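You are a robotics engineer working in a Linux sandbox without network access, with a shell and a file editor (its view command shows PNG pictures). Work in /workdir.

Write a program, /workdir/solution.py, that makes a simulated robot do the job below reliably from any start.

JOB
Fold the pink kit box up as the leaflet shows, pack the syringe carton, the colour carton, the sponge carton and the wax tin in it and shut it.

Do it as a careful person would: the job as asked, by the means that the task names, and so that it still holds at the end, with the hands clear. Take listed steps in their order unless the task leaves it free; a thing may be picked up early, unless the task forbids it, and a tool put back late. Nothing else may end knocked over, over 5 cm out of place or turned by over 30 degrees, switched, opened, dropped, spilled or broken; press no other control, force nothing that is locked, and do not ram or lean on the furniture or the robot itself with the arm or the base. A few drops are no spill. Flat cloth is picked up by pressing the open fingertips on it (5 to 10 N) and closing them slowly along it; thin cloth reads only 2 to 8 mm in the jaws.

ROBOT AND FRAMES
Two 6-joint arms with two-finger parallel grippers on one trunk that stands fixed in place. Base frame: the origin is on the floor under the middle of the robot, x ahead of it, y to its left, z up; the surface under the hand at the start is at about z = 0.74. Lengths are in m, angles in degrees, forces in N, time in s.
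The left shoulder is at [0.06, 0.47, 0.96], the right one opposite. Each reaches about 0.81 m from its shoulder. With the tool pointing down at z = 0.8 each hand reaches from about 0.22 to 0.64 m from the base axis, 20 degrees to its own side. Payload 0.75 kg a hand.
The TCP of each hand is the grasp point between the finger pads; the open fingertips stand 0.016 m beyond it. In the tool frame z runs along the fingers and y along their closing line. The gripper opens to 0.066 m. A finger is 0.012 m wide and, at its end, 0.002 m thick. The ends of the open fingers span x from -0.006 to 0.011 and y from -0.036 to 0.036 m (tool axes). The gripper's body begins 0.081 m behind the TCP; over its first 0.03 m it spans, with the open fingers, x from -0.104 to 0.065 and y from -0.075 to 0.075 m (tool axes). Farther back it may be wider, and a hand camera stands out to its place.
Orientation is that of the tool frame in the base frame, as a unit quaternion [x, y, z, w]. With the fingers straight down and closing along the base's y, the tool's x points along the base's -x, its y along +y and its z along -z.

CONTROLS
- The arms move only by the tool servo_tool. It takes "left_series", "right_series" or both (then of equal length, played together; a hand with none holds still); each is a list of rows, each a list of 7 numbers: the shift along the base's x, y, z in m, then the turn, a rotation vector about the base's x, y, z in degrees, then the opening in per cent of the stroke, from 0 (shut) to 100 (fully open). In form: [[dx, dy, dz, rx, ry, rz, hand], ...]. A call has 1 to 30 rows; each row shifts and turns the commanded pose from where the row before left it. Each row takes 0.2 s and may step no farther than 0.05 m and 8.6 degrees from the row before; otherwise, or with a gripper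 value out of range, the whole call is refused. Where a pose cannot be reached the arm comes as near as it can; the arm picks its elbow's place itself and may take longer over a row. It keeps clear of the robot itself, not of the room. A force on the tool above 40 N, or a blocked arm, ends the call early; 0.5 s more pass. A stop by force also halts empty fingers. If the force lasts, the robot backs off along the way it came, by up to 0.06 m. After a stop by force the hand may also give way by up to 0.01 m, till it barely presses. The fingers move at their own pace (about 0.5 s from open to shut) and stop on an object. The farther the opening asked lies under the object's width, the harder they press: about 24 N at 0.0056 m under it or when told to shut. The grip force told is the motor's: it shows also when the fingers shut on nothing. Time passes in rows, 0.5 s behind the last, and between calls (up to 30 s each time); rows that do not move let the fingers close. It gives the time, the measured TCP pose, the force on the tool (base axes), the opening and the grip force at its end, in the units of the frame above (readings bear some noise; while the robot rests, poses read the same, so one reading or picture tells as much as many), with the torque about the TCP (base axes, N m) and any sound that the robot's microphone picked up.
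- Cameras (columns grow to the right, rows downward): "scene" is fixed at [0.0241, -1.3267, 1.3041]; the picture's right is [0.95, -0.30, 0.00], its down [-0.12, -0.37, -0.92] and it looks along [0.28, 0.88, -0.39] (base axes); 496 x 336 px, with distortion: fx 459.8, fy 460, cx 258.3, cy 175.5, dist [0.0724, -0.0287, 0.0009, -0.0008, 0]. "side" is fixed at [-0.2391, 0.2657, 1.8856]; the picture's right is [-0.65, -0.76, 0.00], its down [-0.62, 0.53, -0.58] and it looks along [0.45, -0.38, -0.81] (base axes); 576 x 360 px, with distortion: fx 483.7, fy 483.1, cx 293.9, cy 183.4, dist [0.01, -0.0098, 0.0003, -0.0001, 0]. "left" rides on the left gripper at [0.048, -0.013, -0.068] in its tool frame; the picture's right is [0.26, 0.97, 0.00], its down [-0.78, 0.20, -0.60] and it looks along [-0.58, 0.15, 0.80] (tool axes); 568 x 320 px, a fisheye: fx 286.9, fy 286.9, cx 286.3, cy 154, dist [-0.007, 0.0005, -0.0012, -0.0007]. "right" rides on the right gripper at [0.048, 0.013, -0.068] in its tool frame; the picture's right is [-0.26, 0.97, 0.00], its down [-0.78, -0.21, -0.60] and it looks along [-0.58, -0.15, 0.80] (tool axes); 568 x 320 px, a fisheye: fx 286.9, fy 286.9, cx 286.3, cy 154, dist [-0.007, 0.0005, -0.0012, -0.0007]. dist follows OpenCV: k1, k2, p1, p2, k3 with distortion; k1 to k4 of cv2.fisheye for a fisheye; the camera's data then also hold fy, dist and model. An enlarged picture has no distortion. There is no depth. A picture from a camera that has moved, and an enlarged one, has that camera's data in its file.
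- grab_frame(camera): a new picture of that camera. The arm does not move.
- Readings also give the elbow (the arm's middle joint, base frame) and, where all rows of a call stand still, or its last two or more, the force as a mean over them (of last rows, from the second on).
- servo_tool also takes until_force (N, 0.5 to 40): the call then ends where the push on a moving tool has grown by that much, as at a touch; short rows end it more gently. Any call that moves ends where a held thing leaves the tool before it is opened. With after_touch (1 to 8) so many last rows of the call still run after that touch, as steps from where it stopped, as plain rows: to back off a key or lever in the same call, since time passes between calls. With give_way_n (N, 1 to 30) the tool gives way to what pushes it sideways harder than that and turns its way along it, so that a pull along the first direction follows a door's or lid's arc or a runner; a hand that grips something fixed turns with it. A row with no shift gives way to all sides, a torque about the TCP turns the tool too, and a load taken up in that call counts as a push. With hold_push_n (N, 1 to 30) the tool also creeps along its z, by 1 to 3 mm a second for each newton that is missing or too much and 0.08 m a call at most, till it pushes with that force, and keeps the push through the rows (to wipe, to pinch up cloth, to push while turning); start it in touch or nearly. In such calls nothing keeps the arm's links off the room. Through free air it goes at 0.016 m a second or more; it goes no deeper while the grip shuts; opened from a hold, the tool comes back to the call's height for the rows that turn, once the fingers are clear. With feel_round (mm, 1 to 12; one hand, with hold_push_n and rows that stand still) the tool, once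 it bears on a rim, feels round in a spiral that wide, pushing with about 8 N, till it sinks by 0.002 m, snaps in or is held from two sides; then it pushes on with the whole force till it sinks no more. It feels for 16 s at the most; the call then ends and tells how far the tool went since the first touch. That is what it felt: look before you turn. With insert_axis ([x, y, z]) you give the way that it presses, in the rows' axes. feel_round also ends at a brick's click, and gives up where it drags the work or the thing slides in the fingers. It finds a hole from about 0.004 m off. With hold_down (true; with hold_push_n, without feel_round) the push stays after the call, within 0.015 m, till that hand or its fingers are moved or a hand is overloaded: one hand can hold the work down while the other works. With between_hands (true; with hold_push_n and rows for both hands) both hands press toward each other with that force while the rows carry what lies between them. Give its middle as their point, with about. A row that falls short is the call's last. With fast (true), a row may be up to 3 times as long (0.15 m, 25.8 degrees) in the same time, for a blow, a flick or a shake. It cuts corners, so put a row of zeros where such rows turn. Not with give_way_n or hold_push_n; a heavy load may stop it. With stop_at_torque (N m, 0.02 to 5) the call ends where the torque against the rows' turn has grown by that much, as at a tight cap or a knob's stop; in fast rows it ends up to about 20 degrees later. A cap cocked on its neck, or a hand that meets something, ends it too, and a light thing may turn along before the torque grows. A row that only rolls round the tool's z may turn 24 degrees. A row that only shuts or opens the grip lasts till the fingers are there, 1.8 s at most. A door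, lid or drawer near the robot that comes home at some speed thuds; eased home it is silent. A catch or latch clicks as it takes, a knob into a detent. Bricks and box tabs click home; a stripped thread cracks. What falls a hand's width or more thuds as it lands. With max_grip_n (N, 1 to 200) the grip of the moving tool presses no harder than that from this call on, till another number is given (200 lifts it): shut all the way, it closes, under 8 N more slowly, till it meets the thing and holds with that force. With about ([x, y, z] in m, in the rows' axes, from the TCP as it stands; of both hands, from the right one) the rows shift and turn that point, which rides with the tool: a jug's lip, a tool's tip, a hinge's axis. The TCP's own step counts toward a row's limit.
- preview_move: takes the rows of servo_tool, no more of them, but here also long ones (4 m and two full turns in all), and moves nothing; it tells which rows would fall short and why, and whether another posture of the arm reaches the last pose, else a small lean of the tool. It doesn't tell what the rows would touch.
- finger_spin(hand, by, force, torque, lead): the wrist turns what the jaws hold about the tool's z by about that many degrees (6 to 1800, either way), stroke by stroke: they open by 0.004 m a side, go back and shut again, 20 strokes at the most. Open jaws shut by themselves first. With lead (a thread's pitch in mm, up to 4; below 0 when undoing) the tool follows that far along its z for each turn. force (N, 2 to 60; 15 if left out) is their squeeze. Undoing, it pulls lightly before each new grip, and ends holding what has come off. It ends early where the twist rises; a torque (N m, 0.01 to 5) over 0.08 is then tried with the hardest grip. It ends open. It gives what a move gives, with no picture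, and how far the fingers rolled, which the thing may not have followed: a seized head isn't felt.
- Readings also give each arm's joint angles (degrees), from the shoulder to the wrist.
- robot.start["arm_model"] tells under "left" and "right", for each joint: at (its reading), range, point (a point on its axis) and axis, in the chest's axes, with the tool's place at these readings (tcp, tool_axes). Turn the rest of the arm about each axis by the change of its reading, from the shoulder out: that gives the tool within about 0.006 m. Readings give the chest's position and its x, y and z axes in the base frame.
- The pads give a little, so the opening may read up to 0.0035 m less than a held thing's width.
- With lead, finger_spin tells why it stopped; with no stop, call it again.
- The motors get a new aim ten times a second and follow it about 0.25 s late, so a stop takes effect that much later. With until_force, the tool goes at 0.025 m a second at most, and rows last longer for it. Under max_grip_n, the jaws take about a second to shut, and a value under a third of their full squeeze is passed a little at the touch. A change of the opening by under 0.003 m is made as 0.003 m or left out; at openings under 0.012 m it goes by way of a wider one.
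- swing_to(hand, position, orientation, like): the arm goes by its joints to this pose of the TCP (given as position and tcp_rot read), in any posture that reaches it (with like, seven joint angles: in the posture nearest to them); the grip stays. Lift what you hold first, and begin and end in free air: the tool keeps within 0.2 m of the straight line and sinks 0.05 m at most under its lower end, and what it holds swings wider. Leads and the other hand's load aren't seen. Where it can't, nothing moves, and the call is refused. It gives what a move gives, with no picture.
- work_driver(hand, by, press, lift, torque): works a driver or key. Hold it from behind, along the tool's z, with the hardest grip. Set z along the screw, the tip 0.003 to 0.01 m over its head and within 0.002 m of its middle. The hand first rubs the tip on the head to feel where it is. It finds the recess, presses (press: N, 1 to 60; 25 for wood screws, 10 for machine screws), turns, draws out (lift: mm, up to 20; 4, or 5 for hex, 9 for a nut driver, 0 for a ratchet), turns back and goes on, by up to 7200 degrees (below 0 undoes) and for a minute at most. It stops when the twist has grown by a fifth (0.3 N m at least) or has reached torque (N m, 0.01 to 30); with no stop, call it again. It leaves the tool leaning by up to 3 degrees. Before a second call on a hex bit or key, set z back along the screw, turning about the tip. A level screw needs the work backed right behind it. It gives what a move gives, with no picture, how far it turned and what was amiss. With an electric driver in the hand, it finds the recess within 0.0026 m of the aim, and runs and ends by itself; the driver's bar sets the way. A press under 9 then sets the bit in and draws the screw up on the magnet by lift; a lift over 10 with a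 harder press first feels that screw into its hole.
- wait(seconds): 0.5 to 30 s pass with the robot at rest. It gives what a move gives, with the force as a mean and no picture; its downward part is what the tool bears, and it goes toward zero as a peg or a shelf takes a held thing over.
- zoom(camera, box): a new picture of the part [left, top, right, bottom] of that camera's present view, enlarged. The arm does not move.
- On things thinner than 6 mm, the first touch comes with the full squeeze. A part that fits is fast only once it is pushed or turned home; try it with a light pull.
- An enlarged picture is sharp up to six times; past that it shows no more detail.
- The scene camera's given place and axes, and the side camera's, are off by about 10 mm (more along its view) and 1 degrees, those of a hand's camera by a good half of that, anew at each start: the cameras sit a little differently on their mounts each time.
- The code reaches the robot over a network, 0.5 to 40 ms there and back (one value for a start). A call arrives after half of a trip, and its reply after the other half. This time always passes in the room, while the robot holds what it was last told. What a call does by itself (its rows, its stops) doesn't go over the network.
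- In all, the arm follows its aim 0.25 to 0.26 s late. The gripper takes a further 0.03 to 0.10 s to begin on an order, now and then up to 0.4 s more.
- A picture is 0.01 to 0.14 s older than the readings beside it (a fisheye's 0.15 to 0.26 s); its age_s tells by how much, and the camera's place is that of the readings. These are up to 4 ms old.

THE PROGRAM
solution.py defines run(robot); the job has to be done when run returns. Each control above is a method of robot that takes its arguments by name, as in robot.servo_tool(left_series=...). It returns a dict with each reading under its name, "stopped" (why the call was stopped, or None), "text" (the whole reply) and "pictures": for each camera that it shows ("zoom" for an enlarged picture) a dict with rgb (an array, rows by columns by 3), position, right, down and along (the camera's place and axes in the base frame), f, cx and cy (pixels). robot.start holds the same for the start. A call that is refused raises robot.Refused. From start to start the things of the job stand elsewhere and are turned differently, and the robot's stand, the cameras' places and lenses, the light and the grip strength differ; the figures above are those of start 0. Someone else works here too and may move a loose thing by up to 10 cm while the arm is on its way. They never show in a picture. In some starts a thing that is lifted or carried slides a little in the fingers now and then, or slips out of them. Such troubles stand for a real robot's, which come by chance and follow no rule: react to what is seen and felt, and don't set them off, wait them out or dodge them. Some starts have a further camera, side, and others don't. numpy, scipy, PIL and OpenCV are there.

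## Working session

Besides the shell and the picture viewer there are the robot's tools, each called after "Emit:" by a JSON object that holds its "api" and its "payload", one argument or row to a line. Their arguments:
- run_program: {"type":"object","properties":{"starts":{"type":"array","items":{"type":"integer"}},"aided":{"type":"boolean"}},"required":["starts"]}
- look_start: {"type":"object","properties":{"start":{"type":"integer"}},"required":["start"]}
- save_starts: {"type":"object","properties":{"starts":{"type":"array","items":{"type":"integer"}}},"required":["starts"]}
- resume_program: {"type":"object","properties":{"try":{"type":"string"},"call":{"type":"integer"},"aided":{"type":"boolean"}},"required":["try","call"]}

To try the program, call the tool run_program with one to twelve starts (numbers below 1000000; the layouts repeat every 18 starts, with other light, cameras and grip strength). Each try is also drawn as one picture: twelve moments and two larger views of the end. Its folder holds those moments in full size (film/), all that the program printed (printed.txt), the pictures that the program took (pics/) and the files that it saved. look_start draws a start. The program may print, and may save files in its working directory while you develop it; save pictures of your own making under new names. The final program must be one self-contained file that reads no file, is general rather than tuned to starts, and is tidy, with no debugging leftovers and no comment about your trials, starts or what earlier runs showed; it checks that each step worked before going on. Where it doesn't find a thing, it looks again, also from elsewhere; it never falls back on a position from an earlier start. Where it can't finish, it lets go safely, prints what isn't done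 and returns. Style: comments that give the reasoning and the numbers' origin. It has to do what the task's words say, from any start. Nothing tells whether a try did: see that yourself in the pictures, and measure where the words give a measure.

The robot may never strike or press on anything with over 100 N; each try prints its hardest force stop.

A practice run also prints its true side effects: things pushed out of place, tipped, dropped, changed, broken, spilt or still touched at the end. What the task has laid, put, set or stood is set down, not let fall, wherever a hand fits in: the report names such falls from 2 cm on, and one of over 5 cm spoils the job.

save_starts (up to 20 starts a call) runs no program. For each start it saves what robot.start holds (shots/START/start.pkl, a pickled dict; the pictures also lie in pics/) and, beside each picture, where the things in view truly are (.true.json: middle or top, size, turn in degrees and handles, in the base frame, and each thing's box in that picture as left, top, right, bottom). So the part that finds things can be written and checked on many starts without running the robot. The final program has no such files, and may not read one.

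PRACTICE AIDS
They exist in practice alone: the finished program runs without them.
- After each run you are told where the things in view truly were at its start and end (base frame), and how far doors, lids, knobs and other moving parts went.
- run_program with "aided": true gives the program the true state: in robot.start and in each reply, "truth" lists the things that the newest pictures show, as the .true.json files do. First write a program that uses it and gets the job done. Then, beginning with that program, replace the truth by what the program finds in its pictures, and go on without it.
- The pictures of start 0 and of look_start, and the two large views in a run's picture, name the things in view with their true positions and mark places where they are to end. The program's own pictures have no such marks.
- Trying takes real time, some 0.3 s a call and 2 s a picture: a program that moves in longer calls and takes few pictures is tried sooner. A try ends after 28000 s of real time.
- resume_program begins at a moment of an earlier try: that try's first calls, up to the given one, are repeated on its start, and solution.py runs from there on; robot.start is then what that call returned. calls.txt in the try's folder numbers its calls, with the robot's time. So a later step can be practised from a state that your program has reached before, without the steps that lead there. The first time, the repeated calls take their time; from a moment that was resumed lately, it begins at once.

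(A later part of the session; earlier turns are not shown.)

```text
truly, at the start (base frame, m): pink kit box middle [0.453, -0.033, 0.741], turned 180.0 degrees; syringe carton middle [0.672, 0.168, 0.749], turned -37.0 degrees; pink kit box inside top [0.453, -0.035, 0.743], turned 180.0 degrees; colour carton middle [0.555, 0.218, 0.749], turned 170.0 degrees; sponge carton middle [0.391, 0.209, 0.749], turned -117.0 degrees; wax tin middle [0.622, 0.294, 0.749], turned -87.0 degrees; pink kit box right side middle [0.337, -0.032, 0.741], turned to 0.0 degrees (shut 90.0, open 0.0); pink kit box right back ear middle [0.337, -0.132, 0.741], turned to 0.0 degrees (shut 90.0, open 0.0); pink kit box right front ear middle [0.338, 0.07, 0.741], turned to -0.0 degrees (shut 90.0, open 0.0); pink kit box back wall middle [0.452, -0.133, 0.741], turned to -0.0 degrees (shut 90.0, open 0.0); pink kit box front wall middle [0.453, 0.067, 0.741], turned to -0.0 degrees (shut 90.0, open 0.0); pink kit box right lid wing middle [0.346, -0.231, 0.741], turned to 0.0 degrees (shut 90.0, open 0.0); pink kit box wall top middle [0.453, 0.094, 0.741], turned to -0.0 degrees (shut 90.0, open 0.0); pink kit box inner wall middle [0.454, 0.12, 0.741], turned to 0.0 degrees (shut 90.0, open 0.0); pink kit box lid middle [0.451, -0.228, 0.741], turned to 0.0 degrees (shut 90.0, open 0.0); pink kit box left side middle [0.568, -0.034, 0.741], turned to 0.0 degrees (shut 90.0, open 0.0)
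truly, at the end (base frame, m): pink kit box middle [0.384, 0.05, 0.741], turned -179.0 degrees; syringe carton middle [0.389, 0.0, 0.752], turned 1.0 degrees; pink kit box inside top [0.384, 0.049, 0.743], turned -179.0 degrees; colour carton middle [0.384, 0.068, 0.752], turned 91.0 degrees; sponge carton middle [0.438, 0.064, 0.752], turned 90.0 degrees; wax tin middle [0.339, 0.064, 0.752], turned -71.0 degrees; pink kit box wall top middle [0.383, 0.124, 0.789], turned to 88.3 degrees (shut 90.0, open 0.0); pink kit box right front ear middle [0.321, 0.123, 0.765], turned to 89.6 degrees (shut 90.0, open 0.0); pink kit box front wall middle [0.383, 0.127, 0.765], turned to 89.4 degrees (shut 90.0, open 0.0); pink kit box lid flap middle [0.384, 0.116, 0.771], turned to 87.4 degrees (shut 90.0, open 0.0); pink kit box inner wall middle [0.384, 0.12, 0.766], turned to 90.9 degrees (shut 90.0, open 0.0); pink kit box left front ear middle [0.446, 0.124, 0.765], turned to 89.6 degrees (shut 90.0, open 0.0); pink kit box right lid wing middle [0.299, 0.046, 0.771], turned to 94.7 degrees (shut 90.0, open 0.0); pink kit box right side middle [0.293, 0.049, 0.765], turned to 90.5 degrees (shut 90.0, open 0.0); pink kit box lid middle [0.384, 0.043, 0.789], turned to 92.1 degrees (shut 90.0, open 0.0); pink kit box left lid wing middle [0.469, 0.047, 0.771], turned to 96.4 degrees (shut 90.0, open 0.0)
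truly, parts that move: pink kit box right side turns from 90 (shut) to 0 (open) degrees: 0 at the start, 0 to 146.6 on the way, 90.5 at the end; pink kit box right back ear turns from 90 (shut) to 0 (open) degrees: 0 at the start, -25.2 to 154.8 on the way, 89.4 at the end; pink kit box right front ear turns from 90 (shut) to 0 (open) degrees: -0 at the start, -24.7 to 151.1 on the way, 89.6 at the end; pink kit box back wall turns from 90 (shut) to 0 (open) degrees: -0 at the start, -0.8 to 90.6 on the way, 87.3 at the end; pink kit box front wall turns from 90 (shut) to 0 (open) degrees: -0 at the start, -0.1 to 91.1 on the way, 89.4 at the end; pink kit box right lid wing turns from 90 (shut) to 0 (open) degrees: 0 at the start, 0 to 158.5 on the way, 94.7 at the end; pink kit box wall top turns from 90 (shut) to 0 (open) degrees: -0 at the start, -0.2 to 90.3 on the way, 88.3 at the end; pink kit box inner wall turns from 90 (shut) to 0 (open) degrees: 0 at the start, 0 to 139.5 on the way, 90.9 at the end
The box is packed and shut.

start 206: the program ran to its end; ended at 2930 s after 1074 calls; force stops 0; side effects: none; picture: runs/094_start206/film.png
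truly, at the start (base frame, m): pink kit box middle [0.312, -0.079, 0.741], turned -167.0 degrees; syringe carton middle [0.494, 0.092, 0.749], turned 169.0 degrees; pink kit box inside top [0.313, -0.081, 0.743], turned -167.0 degrees; colour carton middle [0.486, 0.23, 0.749], turned 84.0 degrees; sponge carton middle [0.389, 0.241, 0.749], turned 122.0 degrees; wax tin middle [0.3, 0.296, 0.749], turned -89.0 degrees; pink kit box back wall middle [0.336, -0.177, 0.741], turned to -0.0 degrees (shut 90.0, open 0.0); pink kit box left side middle [0.425, -0.053, 0.741], turned to 0.0 degrees (shut 90.0, open 0.0); pink kit box left back ear middle [0.447, -0.15, 0.741], turned to 0.0 degrees (shut 90.0, open 0.0); pink kit box front wall middle [0.289, 0.018, 0.741], turned to -0.0 degrees (shut 90.0, open 0.0); pink kit box right side middle [0.2, -0.106, 0.741], turned to 0.0 degrees (shut 90.0, open 0.0); pink kit box wall top middle [0.283, 0.044, 0.741], turned to -0.0 degrees (shut 90.0, open 0.0); pink kit box left front ear middle [0.401, 0.047, 0.741], turned to -0.0 degrees (shut 90.0, open 0.0); pink kit box right back ear middle [0.224, -0.203, 0.741], turned to 0.0 degrees (shut 90.0, open 0.0); pink kit box inner wall middle [0.277, 0.07, 0.741], turned to 0.0 degrees (shut 90.0, open 0.0); pink kit box lid middle [0.357, -0.269, 0.741], turned to 0.0 degrees (shut 90.0, open 0.0)
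truly, at the end (base frame, m): pink kit box middle [0.369, 0.054, 0.741], turned -176.0 degrees; syringe carton middle [0.379, 0.004, 0.752], turned -177.0 degrees; pink kit box inside top [0.369, 0.052, 0.743], turned -176.0 degrees; colour carton middle [0.368, 0.071, 0.752], turned -86.0 degrees; sponge carton middle [0.421, 0.065, 0.752], turned 92.0 degrees; wax tin middle [0.316, 0.064, 0.752], turned -69.0 degrees; pink kit box wall top middle [0.364, 0.127, 0.789], turned to 87.8 degrees (shut 90.0, open 0.0); pink kit box right front ear middle [0.301, 0.122, 0.765], turned to 89.6 degrees (shut 90.0, open 0.0); pink kit box front wall middle [0.363, 0.13, 0.765], turned to 89.4 degrees (shut 90.0, open 0.0); pink kit box inner wall middle [0.364, 0.123, 0.766], turned to 91.3 degrees (shut 90.0, open 0.0); pink kit box lid flap middle [0.364, 0.119, 0.769], turned to 86.8 degrees (shut 90.0, open 0.0); pink kit box left front ear middle [0.426, 0.131, 0.765], turned to 89.6 degrees (shut 90.0, open 0.0); pink kit box lid middle [0.369, 0.046, 0.788], turned to 92.8 degrees (shut 90.0, open 0.0); pink kit box right lid wing middle [0.284, 0.043, 0.77], turned to 95.9 degrees (shut 90.0, open 0.0); pink kit box right side middle [0.278, 0.047, 0.765], turned to 89.6 degrees (shut 90.0, open 0.0); pink kit box left lid wing middle [0.455, 0.056, 0.77], turned to 93.2 degrees (shut 90.0, open 0.0)
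truly, parts that move: pink kit box back wall turns from 90 (shut) to 0 (open) degrees: -0 at the start, -0.7 to 90.5 on the way, 87.3 at the end; pink kit box left side turns from 90 (shut) to 0 (open) degrees: 0 at the start, 0 to 147.9 on the way, 89.6 at the end; pink kit box left back ear turns from 90 (shut) to 0 (open) degrees: 0 at the start, -27.8 to 153.7 on the way, 89.4 at the end; pink kit box front wall turns from 90 (shut) to 0 (open) degrees: -0 at the start, -0.1 to 91.1 on the way, 89.4 at the end; pink kit box right side turns from 90 (shut) to 0 (open) degrees: 0 at the start, 0 to 147.7 on the way, 89.6 at the end; pink kit box wall top turns from 90 (shut) to 0 (open) degrees: -0 at the start, -0 to 89.7 on the way, 87.8 at the end; pink kit box left front ear turns from 90 (shut) to 0 (open) degrees: -0 at the start, -27.8 to 149.4 on the way, 89.6 at the end; pink kit box right back ear turns from 90 (shut) to 0 (open) degrees: 0 at the start, -27.8 to 155.8 on the way, 89.4 at the end
The box is packed and shut.

start 207: the program ran to its end; ended at 3034 s after 1118 calls; force stops 0; side effects: none; picture: runs/094_start207/film.png
truly, at the start (base frame, m): pink kit box middle [0.314, -0.111, 0.741], turned 168.0 degrees; syringe carton middle [0.362, 0.146, 0.749], turned -12.0 degrees; pink kit box inside top [0.314, -0.113, 0.743], turned 168.0 degrees; colour carton middle [0.592, 0.144, 0.749], turned -142.0 degrees; sponge carton middle [0.23, 0.223, 0.749], turned -83.0 degrees; wax tin middle [0.404, 0.253, 0.749], turned -72.0 degrees; pink kit box front wall middle [0.336, -0.013, 0.741], turned to -0.0 degrees (shut 90.0, open 0.0); pink kit box wall top middle [0.342, 0.013, 0.741], turned to -0.0 degrees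 (shut 90.0, open 0.0); pink kit box left side middle [0.427, -0.136, 0.741], turned to 0.0 degrees (shut 90.0, open 0.0); pink kit box left front ear middle [0.449, -0.036, 0.741], turned to -0.0 degrees (shut 90.0, open 0.0); pink kit box inner wall middle [0.347, 0.039, 0.741], turned to 0.0 degrees (shut 90.0, open 0.0); pink kit box right side middle [0.202, -0.087, 0.741], turned to 0.0 degrees (shut 90.0, open 0.0); pink kit box back wall middle [0.293, -0.209, 0.741], turned to -0.0 degrees (shut 90.0, open 0.0); pink kit box right front ear middle [0.224, 0.013, 0.741], turned to -0.0 degrees (shut 90.0, open 0.0); pink kit box left back ear middle [0.405, -0.234, 0.741], turned to 0.0 degrees (shut 90.0, open 0.0); pink kit box right back ear middle [0.181, -0.184, 0.741], turned to 0.0 degrees (shut 90.0, open 0.0)
truly, at the end (base frame, m): pink kit box middle [0.416, 0.106, 0.741], turned -178.0 degrees; syringe carton middle [0.422, 0.056, 0.752], turned 2.0 degrees; pink kit box inside top [0.417, 0.104, 0.743], turned -178.0 degrees; colour carton middle [0.417, 0.125, 0.752], turned -88.0 degrees; sponge carton middle [0.469, 0.12, 0.752], turned -88.0 degrees; pink kit box right front ear middle [0.352, 0.177, 0.765], turned to 89.6 degrees (shut 90.0, open 0.0); pink kit box wall top middle [0.414, 0.179, 0.789], turned to 86.8 degrees (shut 90.0, open 0.0); pink kit box front wall middle [0.414, 0.183, 0.765], turned to 89.4 degrees (shut 90.0, open 0.0); pink kit box lid flap middle [0.414, 0.171, 0.772], turned to 87.8 degrees (shut 90.0, open 0.0); pink kit box inner wall middle [0.414, 0.176, 0.766], turned to 92.3 degrees (shut 90.0, open 0.0); pink kit box right lid wing middle [0.332, 0.099, 0.772], turned to 96.4 degrees (shut 90.0, open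 0.0); pink kit box right side middle [0.325, 0.103, 0.765], turned to 90.5 degrees (shut 90.0, open 0.0); pink kit box left front ear middle [0.476, 0.182, 0.765], turned to 89.6 degrees (shut 90.0, open 0.0); pink kit box lid middle [0.417, 0.099, 0.79], turned to 91.6 degrees (shut 90.0, open 0.0); pink kit box left lid wing middle [0.502, 0.105, 0.772], turned to 94.9 degrees (shut 90.0, open 0.0); pink kit box right back ear middle [0.354, 0.03, 0.765], turned to 89.4 degrees (shut 90.0, open 0.0)
truly, parts that move: pink kit box front wall turns from 90 (shut) to 0 (open) degrees: -0 at the start, -0.1 to 91.2 on the way, 89.4 at the end; pink kit box wall top turns from 90 (shut) to 0 (open) degrees: -0 at the start, -0 to 88.9 on the way, 86.8 at the end; pink kit box left side turns from 90 (shut) to 0 (open) degrees: 0 at the start, 0 to 144.3 on the way, 90.5 at the end; pink kit box left front ear turns from 90 (shut) to 0 (open) degrees: -0 at the start, -23.1 to 147.9 on the way, 89.6 at the end; pink kit box inner wall turns from 90 (shut) to 0 (open) degrees: 0 at the start, 0 to 137.9 on the way, 92.3 at the end; pink kit box right side turns from 90 (shut) to 0 (open) degrees: 0 at the start, 0 to 143.7 on the way, 90.5 at the end; pink kit box back wall turns from 90 (shut) to 0 (open) degrees: -0 at the start, -1 to 90.6 on the way, 87.2 at the end; pink kit box right front ear turns from 90 (shut) to 0 (open) degrees: -0 at the start, -17 to 145.6 on the way, 89.6 at the end
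The box is packed and shut.

start 208: the program ran to its end; ended at 3613 s after 1327 calls; force stops 0; side effects: none; picture: runs/094_start208/film.png
truly, at the start (base frame, m): pink kit box middle [0.48, -0.154, 0.741], turned -169.0 degrees; syringe carton middle [0.641, 0.11, 0.749], turned -83.0 degrees; pink kit box inside top [0.481, -0.156, 0.743], turned -169.0 degrees; colour carton middle [0.576, 0.259, 0.749], turned -137.0 degrees; sponge carton middle [0.545, 0.142, 0.749], turned -162.0 degrees; wax tin middle [0.449, 0.133, 0.749], turned 1.0 degrees; pink kit box right front ear middle [0.348, -0.075, 0.741], turned to -0.0 degrees (shut 90.0, open 0.0); pink kit box right side middle [0.367, -0.176, 0.741], turned to 0.0 degrees (shut 90.0, open 0.0); pink kit box front wall middle [0.461, -0.056, 0.741], turned to -0.0 degrees (shut 90.0, open 0.0); pink kit box wall top middle [0.456, -0.03, 0.741], turned to -0.0 degrees (shut 90.0, open 0.0); pink kit box inner wall middle [0.451, -0.004, 0.741], turned to 0.0 degrees (shut 90.0, open 0.0); pink kit box right back ear middle [0.386, -0.274, 0.741], turned to 0.0 degrees (shut 90.0, open 0.0); pink kit box back wall middle [0.499, -0.253, 0.741], turned to -0.0 degrees (shut 90.0, open 0.0); pink kit box left front ear middle [0.574, -0.032, 0.741], turned to -0.0 degrees (shut 90.0, open 0.0); pink kit box left side middle [0.593, -0.133, 0.741], turned to 0.0 degrees (shut 90.0, open 0.0); pink kit box right lid wing middle [0.415, -0.369, 0.741], turned to 0.0 degrees (shut 90.0, open 0.0)
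truly, at the end (base frame, m): pink kit box middle [0.438, 0.093, 0.741], turned -176.0 degrees; syringe carton middle [0.441, 0.046, 0.752], turned 3.0 degrees; pink kit box inside top [0.438, 0.091, 0.743], turned -176.0 degrees; colour carton middle [0.438, 0.113, 0.752], turned 94.0 degrees; sponge carton middle [0.489, 0.106, 0.752], turned -87.0 degrees; wax tin middle [0.385, 0.101, 0.752], turned 140.0 degrees; pink kit box right front ear middle [0.371, 0.162, 0.765], turned to 89.6 degrees (shut 90.0, open 0.0); pink kit box wall top middle [0.433, 0.166, 0.789], turned to 87.2 degrees (shut 90.0, open 0.0); pink kit box front wall middle [0.433, 0.17, 0.765], turned to 89.4 degrees (shut 90.0, open 0.0); pink kit box inner wall middle [0.434, 0.162, 0.766], turned to 91.9 degrees (shut 90.0, open 0.0); pink kit box lid flap middle [0.434, 0.158, 0.767], turned to 86.3 degrees (shut 90.0, open 0.0); pink kit box right side middle [0.347, 0.087, 0.765], turned to 90.2 degrees (shut 90.0, open 0.0); pink kit box right lid wing middle [0.352, 0.083, 0.77], turned to 93.4 degrees (shut 90.0, open 0.0); pink kit box left front ear middle [0.496, 0.17, 0.765], turned to 89.6 degrees (shut 90.0, open 0.0); pink kit box lid middle [0.438, 0.086, 0.788], turned to 93.4 degrees (shut 90.0, open 0.0); pink kit box left lid wing middle [0.523, 0.094, 0.77], turned to 95.4 degrees (shut 90.0, open 0.0)
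truly, parts that move: pink kit box right front ear turns from 90 (shut) to 0 (open) degrees: -0 at the start, -27.8 to 155.3 on the way, 89.6 at the end; pink kit box right side turns from 90 (shut) to 0 (open) degrees: 0 at the start, 0 to 146 on the way, 90.2 at the end; pink kit box front wall turns from 90 (shut) to 0 (open) degrees: -0 at the start, -0.1 to 91.7 on the way, 89.4 at the end; pink kit box wall top turns from 90 (shut) to 0 (open) degrees: -0 at the start, -0 to 89.3 on the way, 87.2 at the end; pink kit box inner wall turns from 90 (shut) to 0 (open) degrees: 0 at the start, -0.2 to 137.3 on the way, 91.9 at the end; pink kit box right back ear turns from 90 (shut) to 0 (open) degrees: 0 at the start, -27.8 to 158.5 on the way, 89.4 at the end; pink kit box back wall turns from 90 (shut) to 0 (open) degrees: -0 at the start, -1 to 90.6 on the way, 87.4 at the end; pink kit box left front ear turns from 90 (shut) to 0 (open) degrees: -0 at the start, -18.3 to 146.9 on the way, 89.6 at the end
The box is packed and shut.

start 209: the program ran to its end; ended at 3167 s after 1192 calls; force stops 0; side effects: none; picture: runs/094_start209/film.png
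truly, at the start (base frame, m): pink kit box middle [0.423, -0.326, 0.741], turned -170.0 degrees; syringe carton middle [0.595, -0.037, 0.749], turned 103.0 degrees; pink kit box inside top [0.423, -0.328, 0.743], turned -170.0 degrees; colour carton middle [0.301, 0.006, 0.749], turned 42.0 degrees; sponge carton middle [0.461, 0.106, 0.749], turned -52.0 degrees; wax tin middle [0.418, -0.091, 0.749], turned -168.0 degrees; pink kit box right side middle [0.309, -0.346, 0.741], turned to 0.0 degrees (shut 90.0, open 0.0); pink kit box back wall middle [0.44, -0.425, 0.741], turned to -0.0 degrees (shut 90.0, open 0.0); pink kit box front wall middle [0.405, -0.227, 0.741], turned to -0.0 degrees (shut 90.0, open 0.0); pink kit box right back ear middle [0.327, -0.444, 0.741], turned to 0.0 degrees (shut 90.0, open 0.0); pink kit box left side middle [0.536, -0.306, 0.741], turned to 0.0 degrees (shut 90.0, open 0.0); pink kit box wall top middle [0.401, -0.201, 0.741], turned to -0.0 degrees (shut 90.0, open 0.0); pink kit box right front ear middle [0.292, -0.245, 0.741], turned to -0.0 degrees (shut 90.0, open 0.0); pink kit box left back ear middle [0.553, -0.404, 0.741], turned to 0.0 degrees (shut 90.0, open 0.0); pink kit box inner wall middle [0.396, -0.175, 0.741], turned to 0.0 degrees (shut 90.0, open 0.0); pink kit box left front ear middle [0.518, -0.205, 0.741], turned to -0.0 degrees (shut 90.0, open 0.0)
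truly, at the end (base frame, m): pink kit box middle [0.366, 0.051, 0.741], turned -175.0 degrees; syringe carton middle [0.366, -0.003, 0.752], turned -176.0 degrees; pink kit box inside top [0.366, 0.049, 0.743], turned -175.0 degrees; colour carton middle [0.364, 0.068, 0.752], turned 94.0 degrees; sponge carton middle [0.417, 0.065, 0.752], turned -86.0 degrees; wax tin middle [0.312, 0.059, 0.752], turned -104.0 degrees; pink kit box wall top middle [0.36, 0.124, 0.789], turned to 87.2 degrees (shut 90.0, open 0.0); pink kit box front wall middle [0.36, 0.127, 0.765], turned to 89.4 degrees (shut 90.0, open 0.0); pink kit box right front ear middle [0.298, 0.119, 0.765], turned to 89.6 degrees (shut 90.0, open 0.0); pink kit box inner wall middle [0.36, 0.12, 0.766], turned to 91.9 degrees (shut 90.0, open 0.0); pink kit box lid flap middle [0.361, 0.116, 0.77], turned to 87.2 degrees (shut 90.0, open 0.0); pink kit box left front ear middle [0.422, 0.129, 0.765], turned to 89.6 degrees (shut 90.0, open 0.0); pink kit box lid middle [0.366, 0.044, 0.789], turned to 92.4 degrees (shut 90.0, open 0.0); pink kit box right lid wing middle [0.281, 0.04, 0.771], turned to 94.0 degrees (shut 90.0, open 0.0); pink kit box right side middle [0.275, 0.044, 0.765], turned to 90.6 degrees (shut 90.0, open 0.0); pink kit box left lid wing middle [0.451, 0.054, 0.771], turned to 96.2 degrees (shut 90.0, open 0.0)
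truly, parts that move: pink kit box right side turns from 90 (shut) to 0 (open) degrees: 0 at the start, 0 to 146.5 on the way, 90.6 at the end; pink kit box back wall turns from 90 (shut) to 0 (open) degrees: -0 at the start, -0.9 to 90.5 on the way, 87.3 at the end; pink kit box front wall turns from 90 (shut) to 0 (open) degrees: -0 at the start, -0.1 to 91 on the way, 89.4 at the end; pink kit box right back ear turns from 90 (shut) to 0 (open) degrees: 0 at the start, -27.9 to 157.9 on the way, 89.4 at the end; pink kit box left side turns from 90 (shut) to 0 (open) degrees: 0 at the start, 0 to 148 on the way, 90.7 at the end; pink kit box wall top turns from 90 (shut) to 0 (open) degrees: -0 at the start, -0 to 89.4 on the way, 87.2 at the end; pink kit box right front ear turns from 90 (shut) to 0 (open) degrees: -0 at the start, -27.9 to 146.8 on the way, 89.6 at the end; pink kit box left back ear turns from 90 (shut) to 0 (open) degrees: 0 at the start, -27.8 to 155.5 on the way, 89.4 at the end
The box is packed and shut.

start 210: the program ran to its end; ended at 3227 s after 1229 calls; force stops 0; side effects: none; picture: runs/094_start210/film.png
truly, at the start (base frame, m): pink kit box middle [0.264, -0.184, 0.741], turned -170.0 degrees; syringe carton middle [0.368, 0.061, 0.749], turned 7.0 degrees; pink kit box inside top [0.264, -0.185, 0.743], turned -170.0 degrees; colour carton middle [0.359, 0.231, 0.749], turned 80.0 degrees; sponge carton middle [0.495, 0.06, 0.749], turned 150.0 degrees; wax tin middle [0.243, 0.14, 0.749], turned -43.0 degrees; pink kit box left side middle [0.377, -0.164, 0.741], turned to 0.0 degrees (shut 90.0, open 0.0); pink kit box left back ear middle [0.394, -0.263, 0.741], turned to 0.0 degrees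 (shut 90.0, open 0.0); pink kit box back wall middle [0.28, -0.282, 0.741], turned to -0.0 degrees (shut 90.0, open 0.0); pink kit box left front ear middle [0.36, -0.063, 0.741], turned to -0.0 degrees (shut 90.0, open 0.0); pink kit box left lid wing middle [0.4, -0.361, 0.741], turned to 0.0 degrees (shut 90.0, open 0.0); pink kit box front wall middle [0.247, -0.085, 0.741], turned to -0.0 degrees (shut 90.0, open 0.0); box leaflet middle [0.606, -0.316, 0.873], turned -90.0 degrees; pink kit box lid middle [0.296, -0.376, 0.741], turned to 0.0 degrees (shut 90.0, open 0.0); pink kit box wall top middle [0.242, -0.058, 0.741], turned to -0.0 degrees (shut 90.0, open 0.0); pink kit box right side middle [0.15, -0.203, 0.741], turned to 0.0 degrees (shut 90.0, open 0.0)
truly, at the end (base frame, m): pink kit box middle [0.367, 0.043, 0.741], turned -174.0 degrees; syringe carton middle [0.374, -0.007, 0.752], turned -174.0 degrees; pink kit box inside top [0.367, 0.041, 0.743], turned -174.0 degrees; colour carton middle [0.365, 0.063, 0.752], turned -84.0 degrees; wax tin middle [0.316, 0.046, 0.752], turned -68.0 degrees; pink kit box wall top middle [0.359, 0.116, 0.789], turned to 88.6 degrees (shut 90.0, open 0.0); pink kit box right front ear middle [0.297, 0.109, 0.765], turned to 89.6 degrees (shut 90.0, open 0.0); pink kit box front wall middle [0.358, 0.119, 0.765], turned to 89.4 degrees (shut 90.0, open 0.0); pink kit box inner wall middle [0.359, 0.112, 0.766], turned to 90.6 degrees (shut 90.0, open 0.0); pink kit box lid flap middle [0.36, 0.108, 0.77], turned to 87.2 degrees (shut 90.0, open 0.0); pink kit box left front ear middle [0.421, 0.122, 0.765], turned to 89.6 degrees (shut 90.0, open 0.0); box leaflet middle [0.606, -0.317, 0.873], turned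 -90.0 degrees; pink kit box lid middle [0.367, 0.036, 0.789], turned to 92.3 degrees (shut 90.0, open 0.0); pink kit box right lid wing middle [0.282, 0.029, 0.771], turned to 95.5 degrees (shut 90.0, open 0.0); pink kit box right side middle [0.275, 0.033, 0.765], turned to 89.4 degrees (shut 90.0, open 0.0); pink kit box left lid wing middle [0.452, 0.048, 0.771], turned to 95.8 degrees (shut 90.0, open 0.0)
truly, parts that move: pink kit box left side turns from 90 (shut) to 0 (open) degrees: 0 at the start, 0 to 147 on the way, 89.4 at the end; pink kit box left back ear turns from 90 (shut) to 0 (open) degrees: 0 at the start, -26.2 to 154.4 on the way, 89.4 at the end; pink kit box back wall turns from 90 (shut) to 0 (open) degrees: -0 at the start, -0.5 to 90.6 on the way, 87.3 at the end; pink kit box left front ear turns from 90 (shut) to 0 (open) degrees: -0 at the start, -25.7 to 147.6 on the way, 89.6 at the end; pink kit box left lid wing turns from 90 (shut) to 0 (open) degrees: 0 at the start, 0 to 160.9 on the way, 95.8 at the end; pink kit box front wall turns from 90 (shut) to 0 (open) degrees: -0 at the start, -0.1 to 90.9 on the way, 89.4 at the end; pink kit box lid turns from 90 (shut) to 0 (open) degrees: 0 at the start, -0.8 to 92.3 on the way, 92.3 at the end; pink kit box wall top turns from 90 (shut) to 0 (open) degrees: -0 at the start, -0 to 90.6 on the way, 88.6 at the end
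The box is packed and shut.

start 211: the program ran to its end; ended at 2870 s after 1079 calls; force stops 0; side effects: none; picture: runs/094_start211/film.png
truly, at the start (base frame, m): pink kit box middle [0.32, -0.265, 0.741], turned 175.0 degrees; syringe carton middle [0.494, -0.053, 0.749], turned -146.0 degrees; pink kit box inside top [0.32, -0.267, 0.743], turned 175.0 degrees; colour carton middle [0.322, -0.03, 0.749], turned -94.0 degrees; sponge carton middle [0.246, 0.02, 0.749], turned -150.0 degrees; wax tin middle [0.384, 0.056, 0.749], turned 152.0 degrees; pink kit box left side middle [0.435, -0.275, 0.741], turned to 0.0 degrees (shut 90.0, open 0.0); pink kit box left back ear middle [0.427, -0.374, 0.741], turned to 0.0 degrees (shut 90.0, open 0.0); pink kit box back wall middle [0.312, -0.365, 0.741], turned to -0.0 degrees (shut 90.0, open 0.0); pink kit box left front ear middle [0.444, -0.173, 0.741], turned to -0.0 degrees (shut 90.0, open 0.0); pink kit box left lid wing middle [0.409, -0.471, 0.741], turned to 0.0 degrees (shut 90.0, open 0.0); pink kit box front wall middle [0.329, -0.165, 0.741], turned to -0.0 degrees (shut 90.0, open 0.0); box leaflet middle [0.66, -0.382, 0.873], turned -94.0 degrees; pink kit box lid middle [0.304, -0.46, 0.741], turned to 0.0 degrees (shut 90.0, open 0.0); pink kit box wall top middle [0.331, -0.138, 0.741], turned to -0.0 degrees (shut 90.0, open 0.0); pink kit box right side middle [0.206, -0.256, 0.741], turned to 0.0 degrees (shut 90.0, open 0.0)
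truly, at the end (base frame, m): pink kit box middle [0.362, 0.051, 0.741], turned -176.0 degrees; syringe carton middle [0.365, 0.001, 0.752], turned -176.0 degrees; pink kit box inside top [0.362, 0.05, 0.743], turned -176.0 degrees; colour carton middle [0.36, 0.069, 0.752], turned 94.0 degrees; sponge carton middle [0.411, 0.063, 0.752], turned 93.0 degrees; wax tin middle [0.309, 0.056, 0.752], turned 155.0 degrees; pink kit box wall top middle [0.356, 0.125, 0.789], turned to 90.3 degrees (shut 90.0, open 0.0); pink kit box right front ear middle [0.294, 0.12, 0.765], turned to 89.6 degrees (shut 90.0, open 0.0); pink kit box front wall middle [0.356, 0.128, 0.765], turned to 89.4 degrees (shut 90.0, open 0.0); pink kit box lid flap middle [0.357, 0.116, 0.772], turned to 87.6 degrees (shut 90.0, open 0.0); pink kit box inner wall middle [0.357, 0.121, 0.765], turned to 88.8 degrees (shut 90.0, open 0.0); pink kit box left front ear middle [0.419, 0.129, 0.765], turned to 89.6 degrees (shut 90.0, open 0.0); pink kit box lid middle [0.362, 0.044, 0.79], turned to 91.8 degrees (shut 90.0, open 0.0); pink kit box right lid wing middle [0.277, 0.041, 0.772], turned to 95.2 degrees (shut 90.0, open 0.0); pink kit box right side middle [0.27, 0.045, 0.765], turned to 89.7 degrees (shut 90.0, open 0.0); pink kit box left lid wing middle [0.447, 0.054, 0.772], turned to 95.3 degrees (shut 90.0, open 0.0)
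truly, parts that move: pink kit box left side turns from 90 (shut) to 0 (open) degrees: 0 at the start, 0 to 148 on the way, 89.3 at the end; pink kit box left back ear turns from 90 (shut) to 0 (open) degrees: 0 at the start, -27.8 to 156.1 on the way, 89.4 at the end; pink kit box back wall turns from 90 (shut) to 0 (open) degrees: -0 at the start, -0.9 to 90.5 on the way, 87.3 at the end; pink kit box left front ear turns from 90 (shut) to 0 (open) degrees: -0 at the start, -27.8 to 148.6 on the way, 89.6 at the end; pink kit box left lid wing turns from 90 (shut) to 0 (open) degrees: 0 at the start, 0 to 160.2 on the way, 95.3 at the end; pink kit box front wall turns from 90 (shut) to 0 (open) degrees: -0 at the start, -0.1 to 92.2 on the way, 89.4 at the end; pink kit box lid turns from 90 (shut) to 0 (open) degrees: 0 at the start, -0.6 to 91.8 on the way, 91.8 at the end; pink kit box wall top turns from 90 (shut) to 0 (open) degrees: -0 at the start, -0 to 92.2 on the way, 90.3 at the end
survey: the right arm was stopped: it fell short
The box is packed and shut.
```

View /workdir/runs/094_start200/film.png

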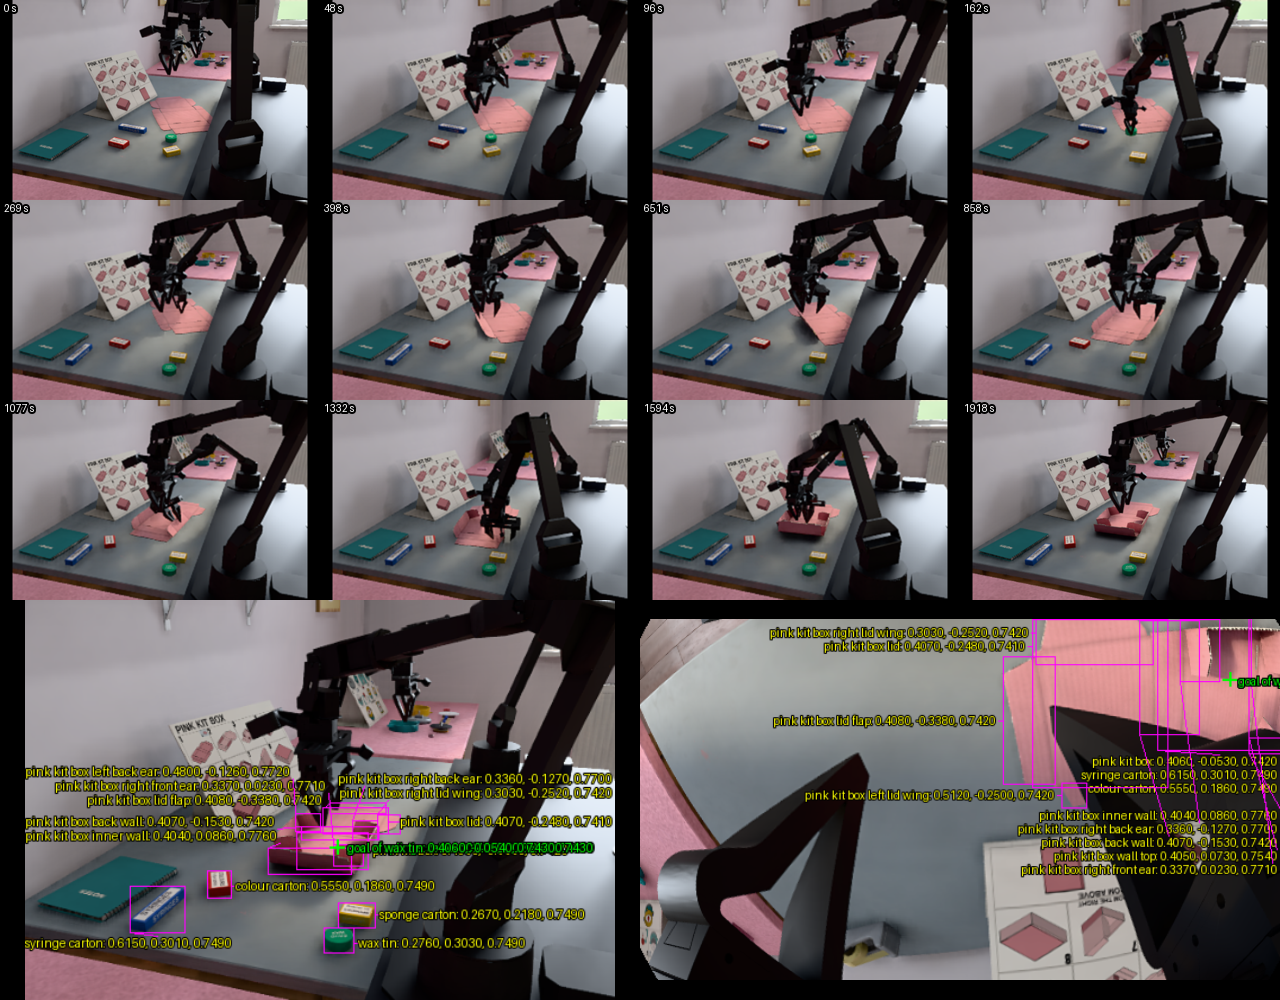

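```bash
cd /workdir/runs; for s in 200 201 204 211; do echo == $s; grep -n -i -E "stopped|force|block|reach" 094_start$s/calls.txt | head -8 | cut -c1-220; done; head -3 094_start200/calls.txt | cut -c1-200; ls 094_start200/pics | wc -l; ls 094_start200/pics | tail -5; ls 094_start200/film
```

```text
== 200
== 201
== 204
== 211
1 2.7 s servo_tool
2 6.1 s servo_tool
3 7.4 s servo_tool
258
808_left.png
810_left.json
810_left.png
812_left.json
812_left.png
00_0s.png
01_48s.png
02_96s.png
03_162s.png
04_269s.png
05_398s.png
06_651s.png
07_858s.png
08_1077s.png
09_1332s.png
10_1594s.png
11_1918s.png
```

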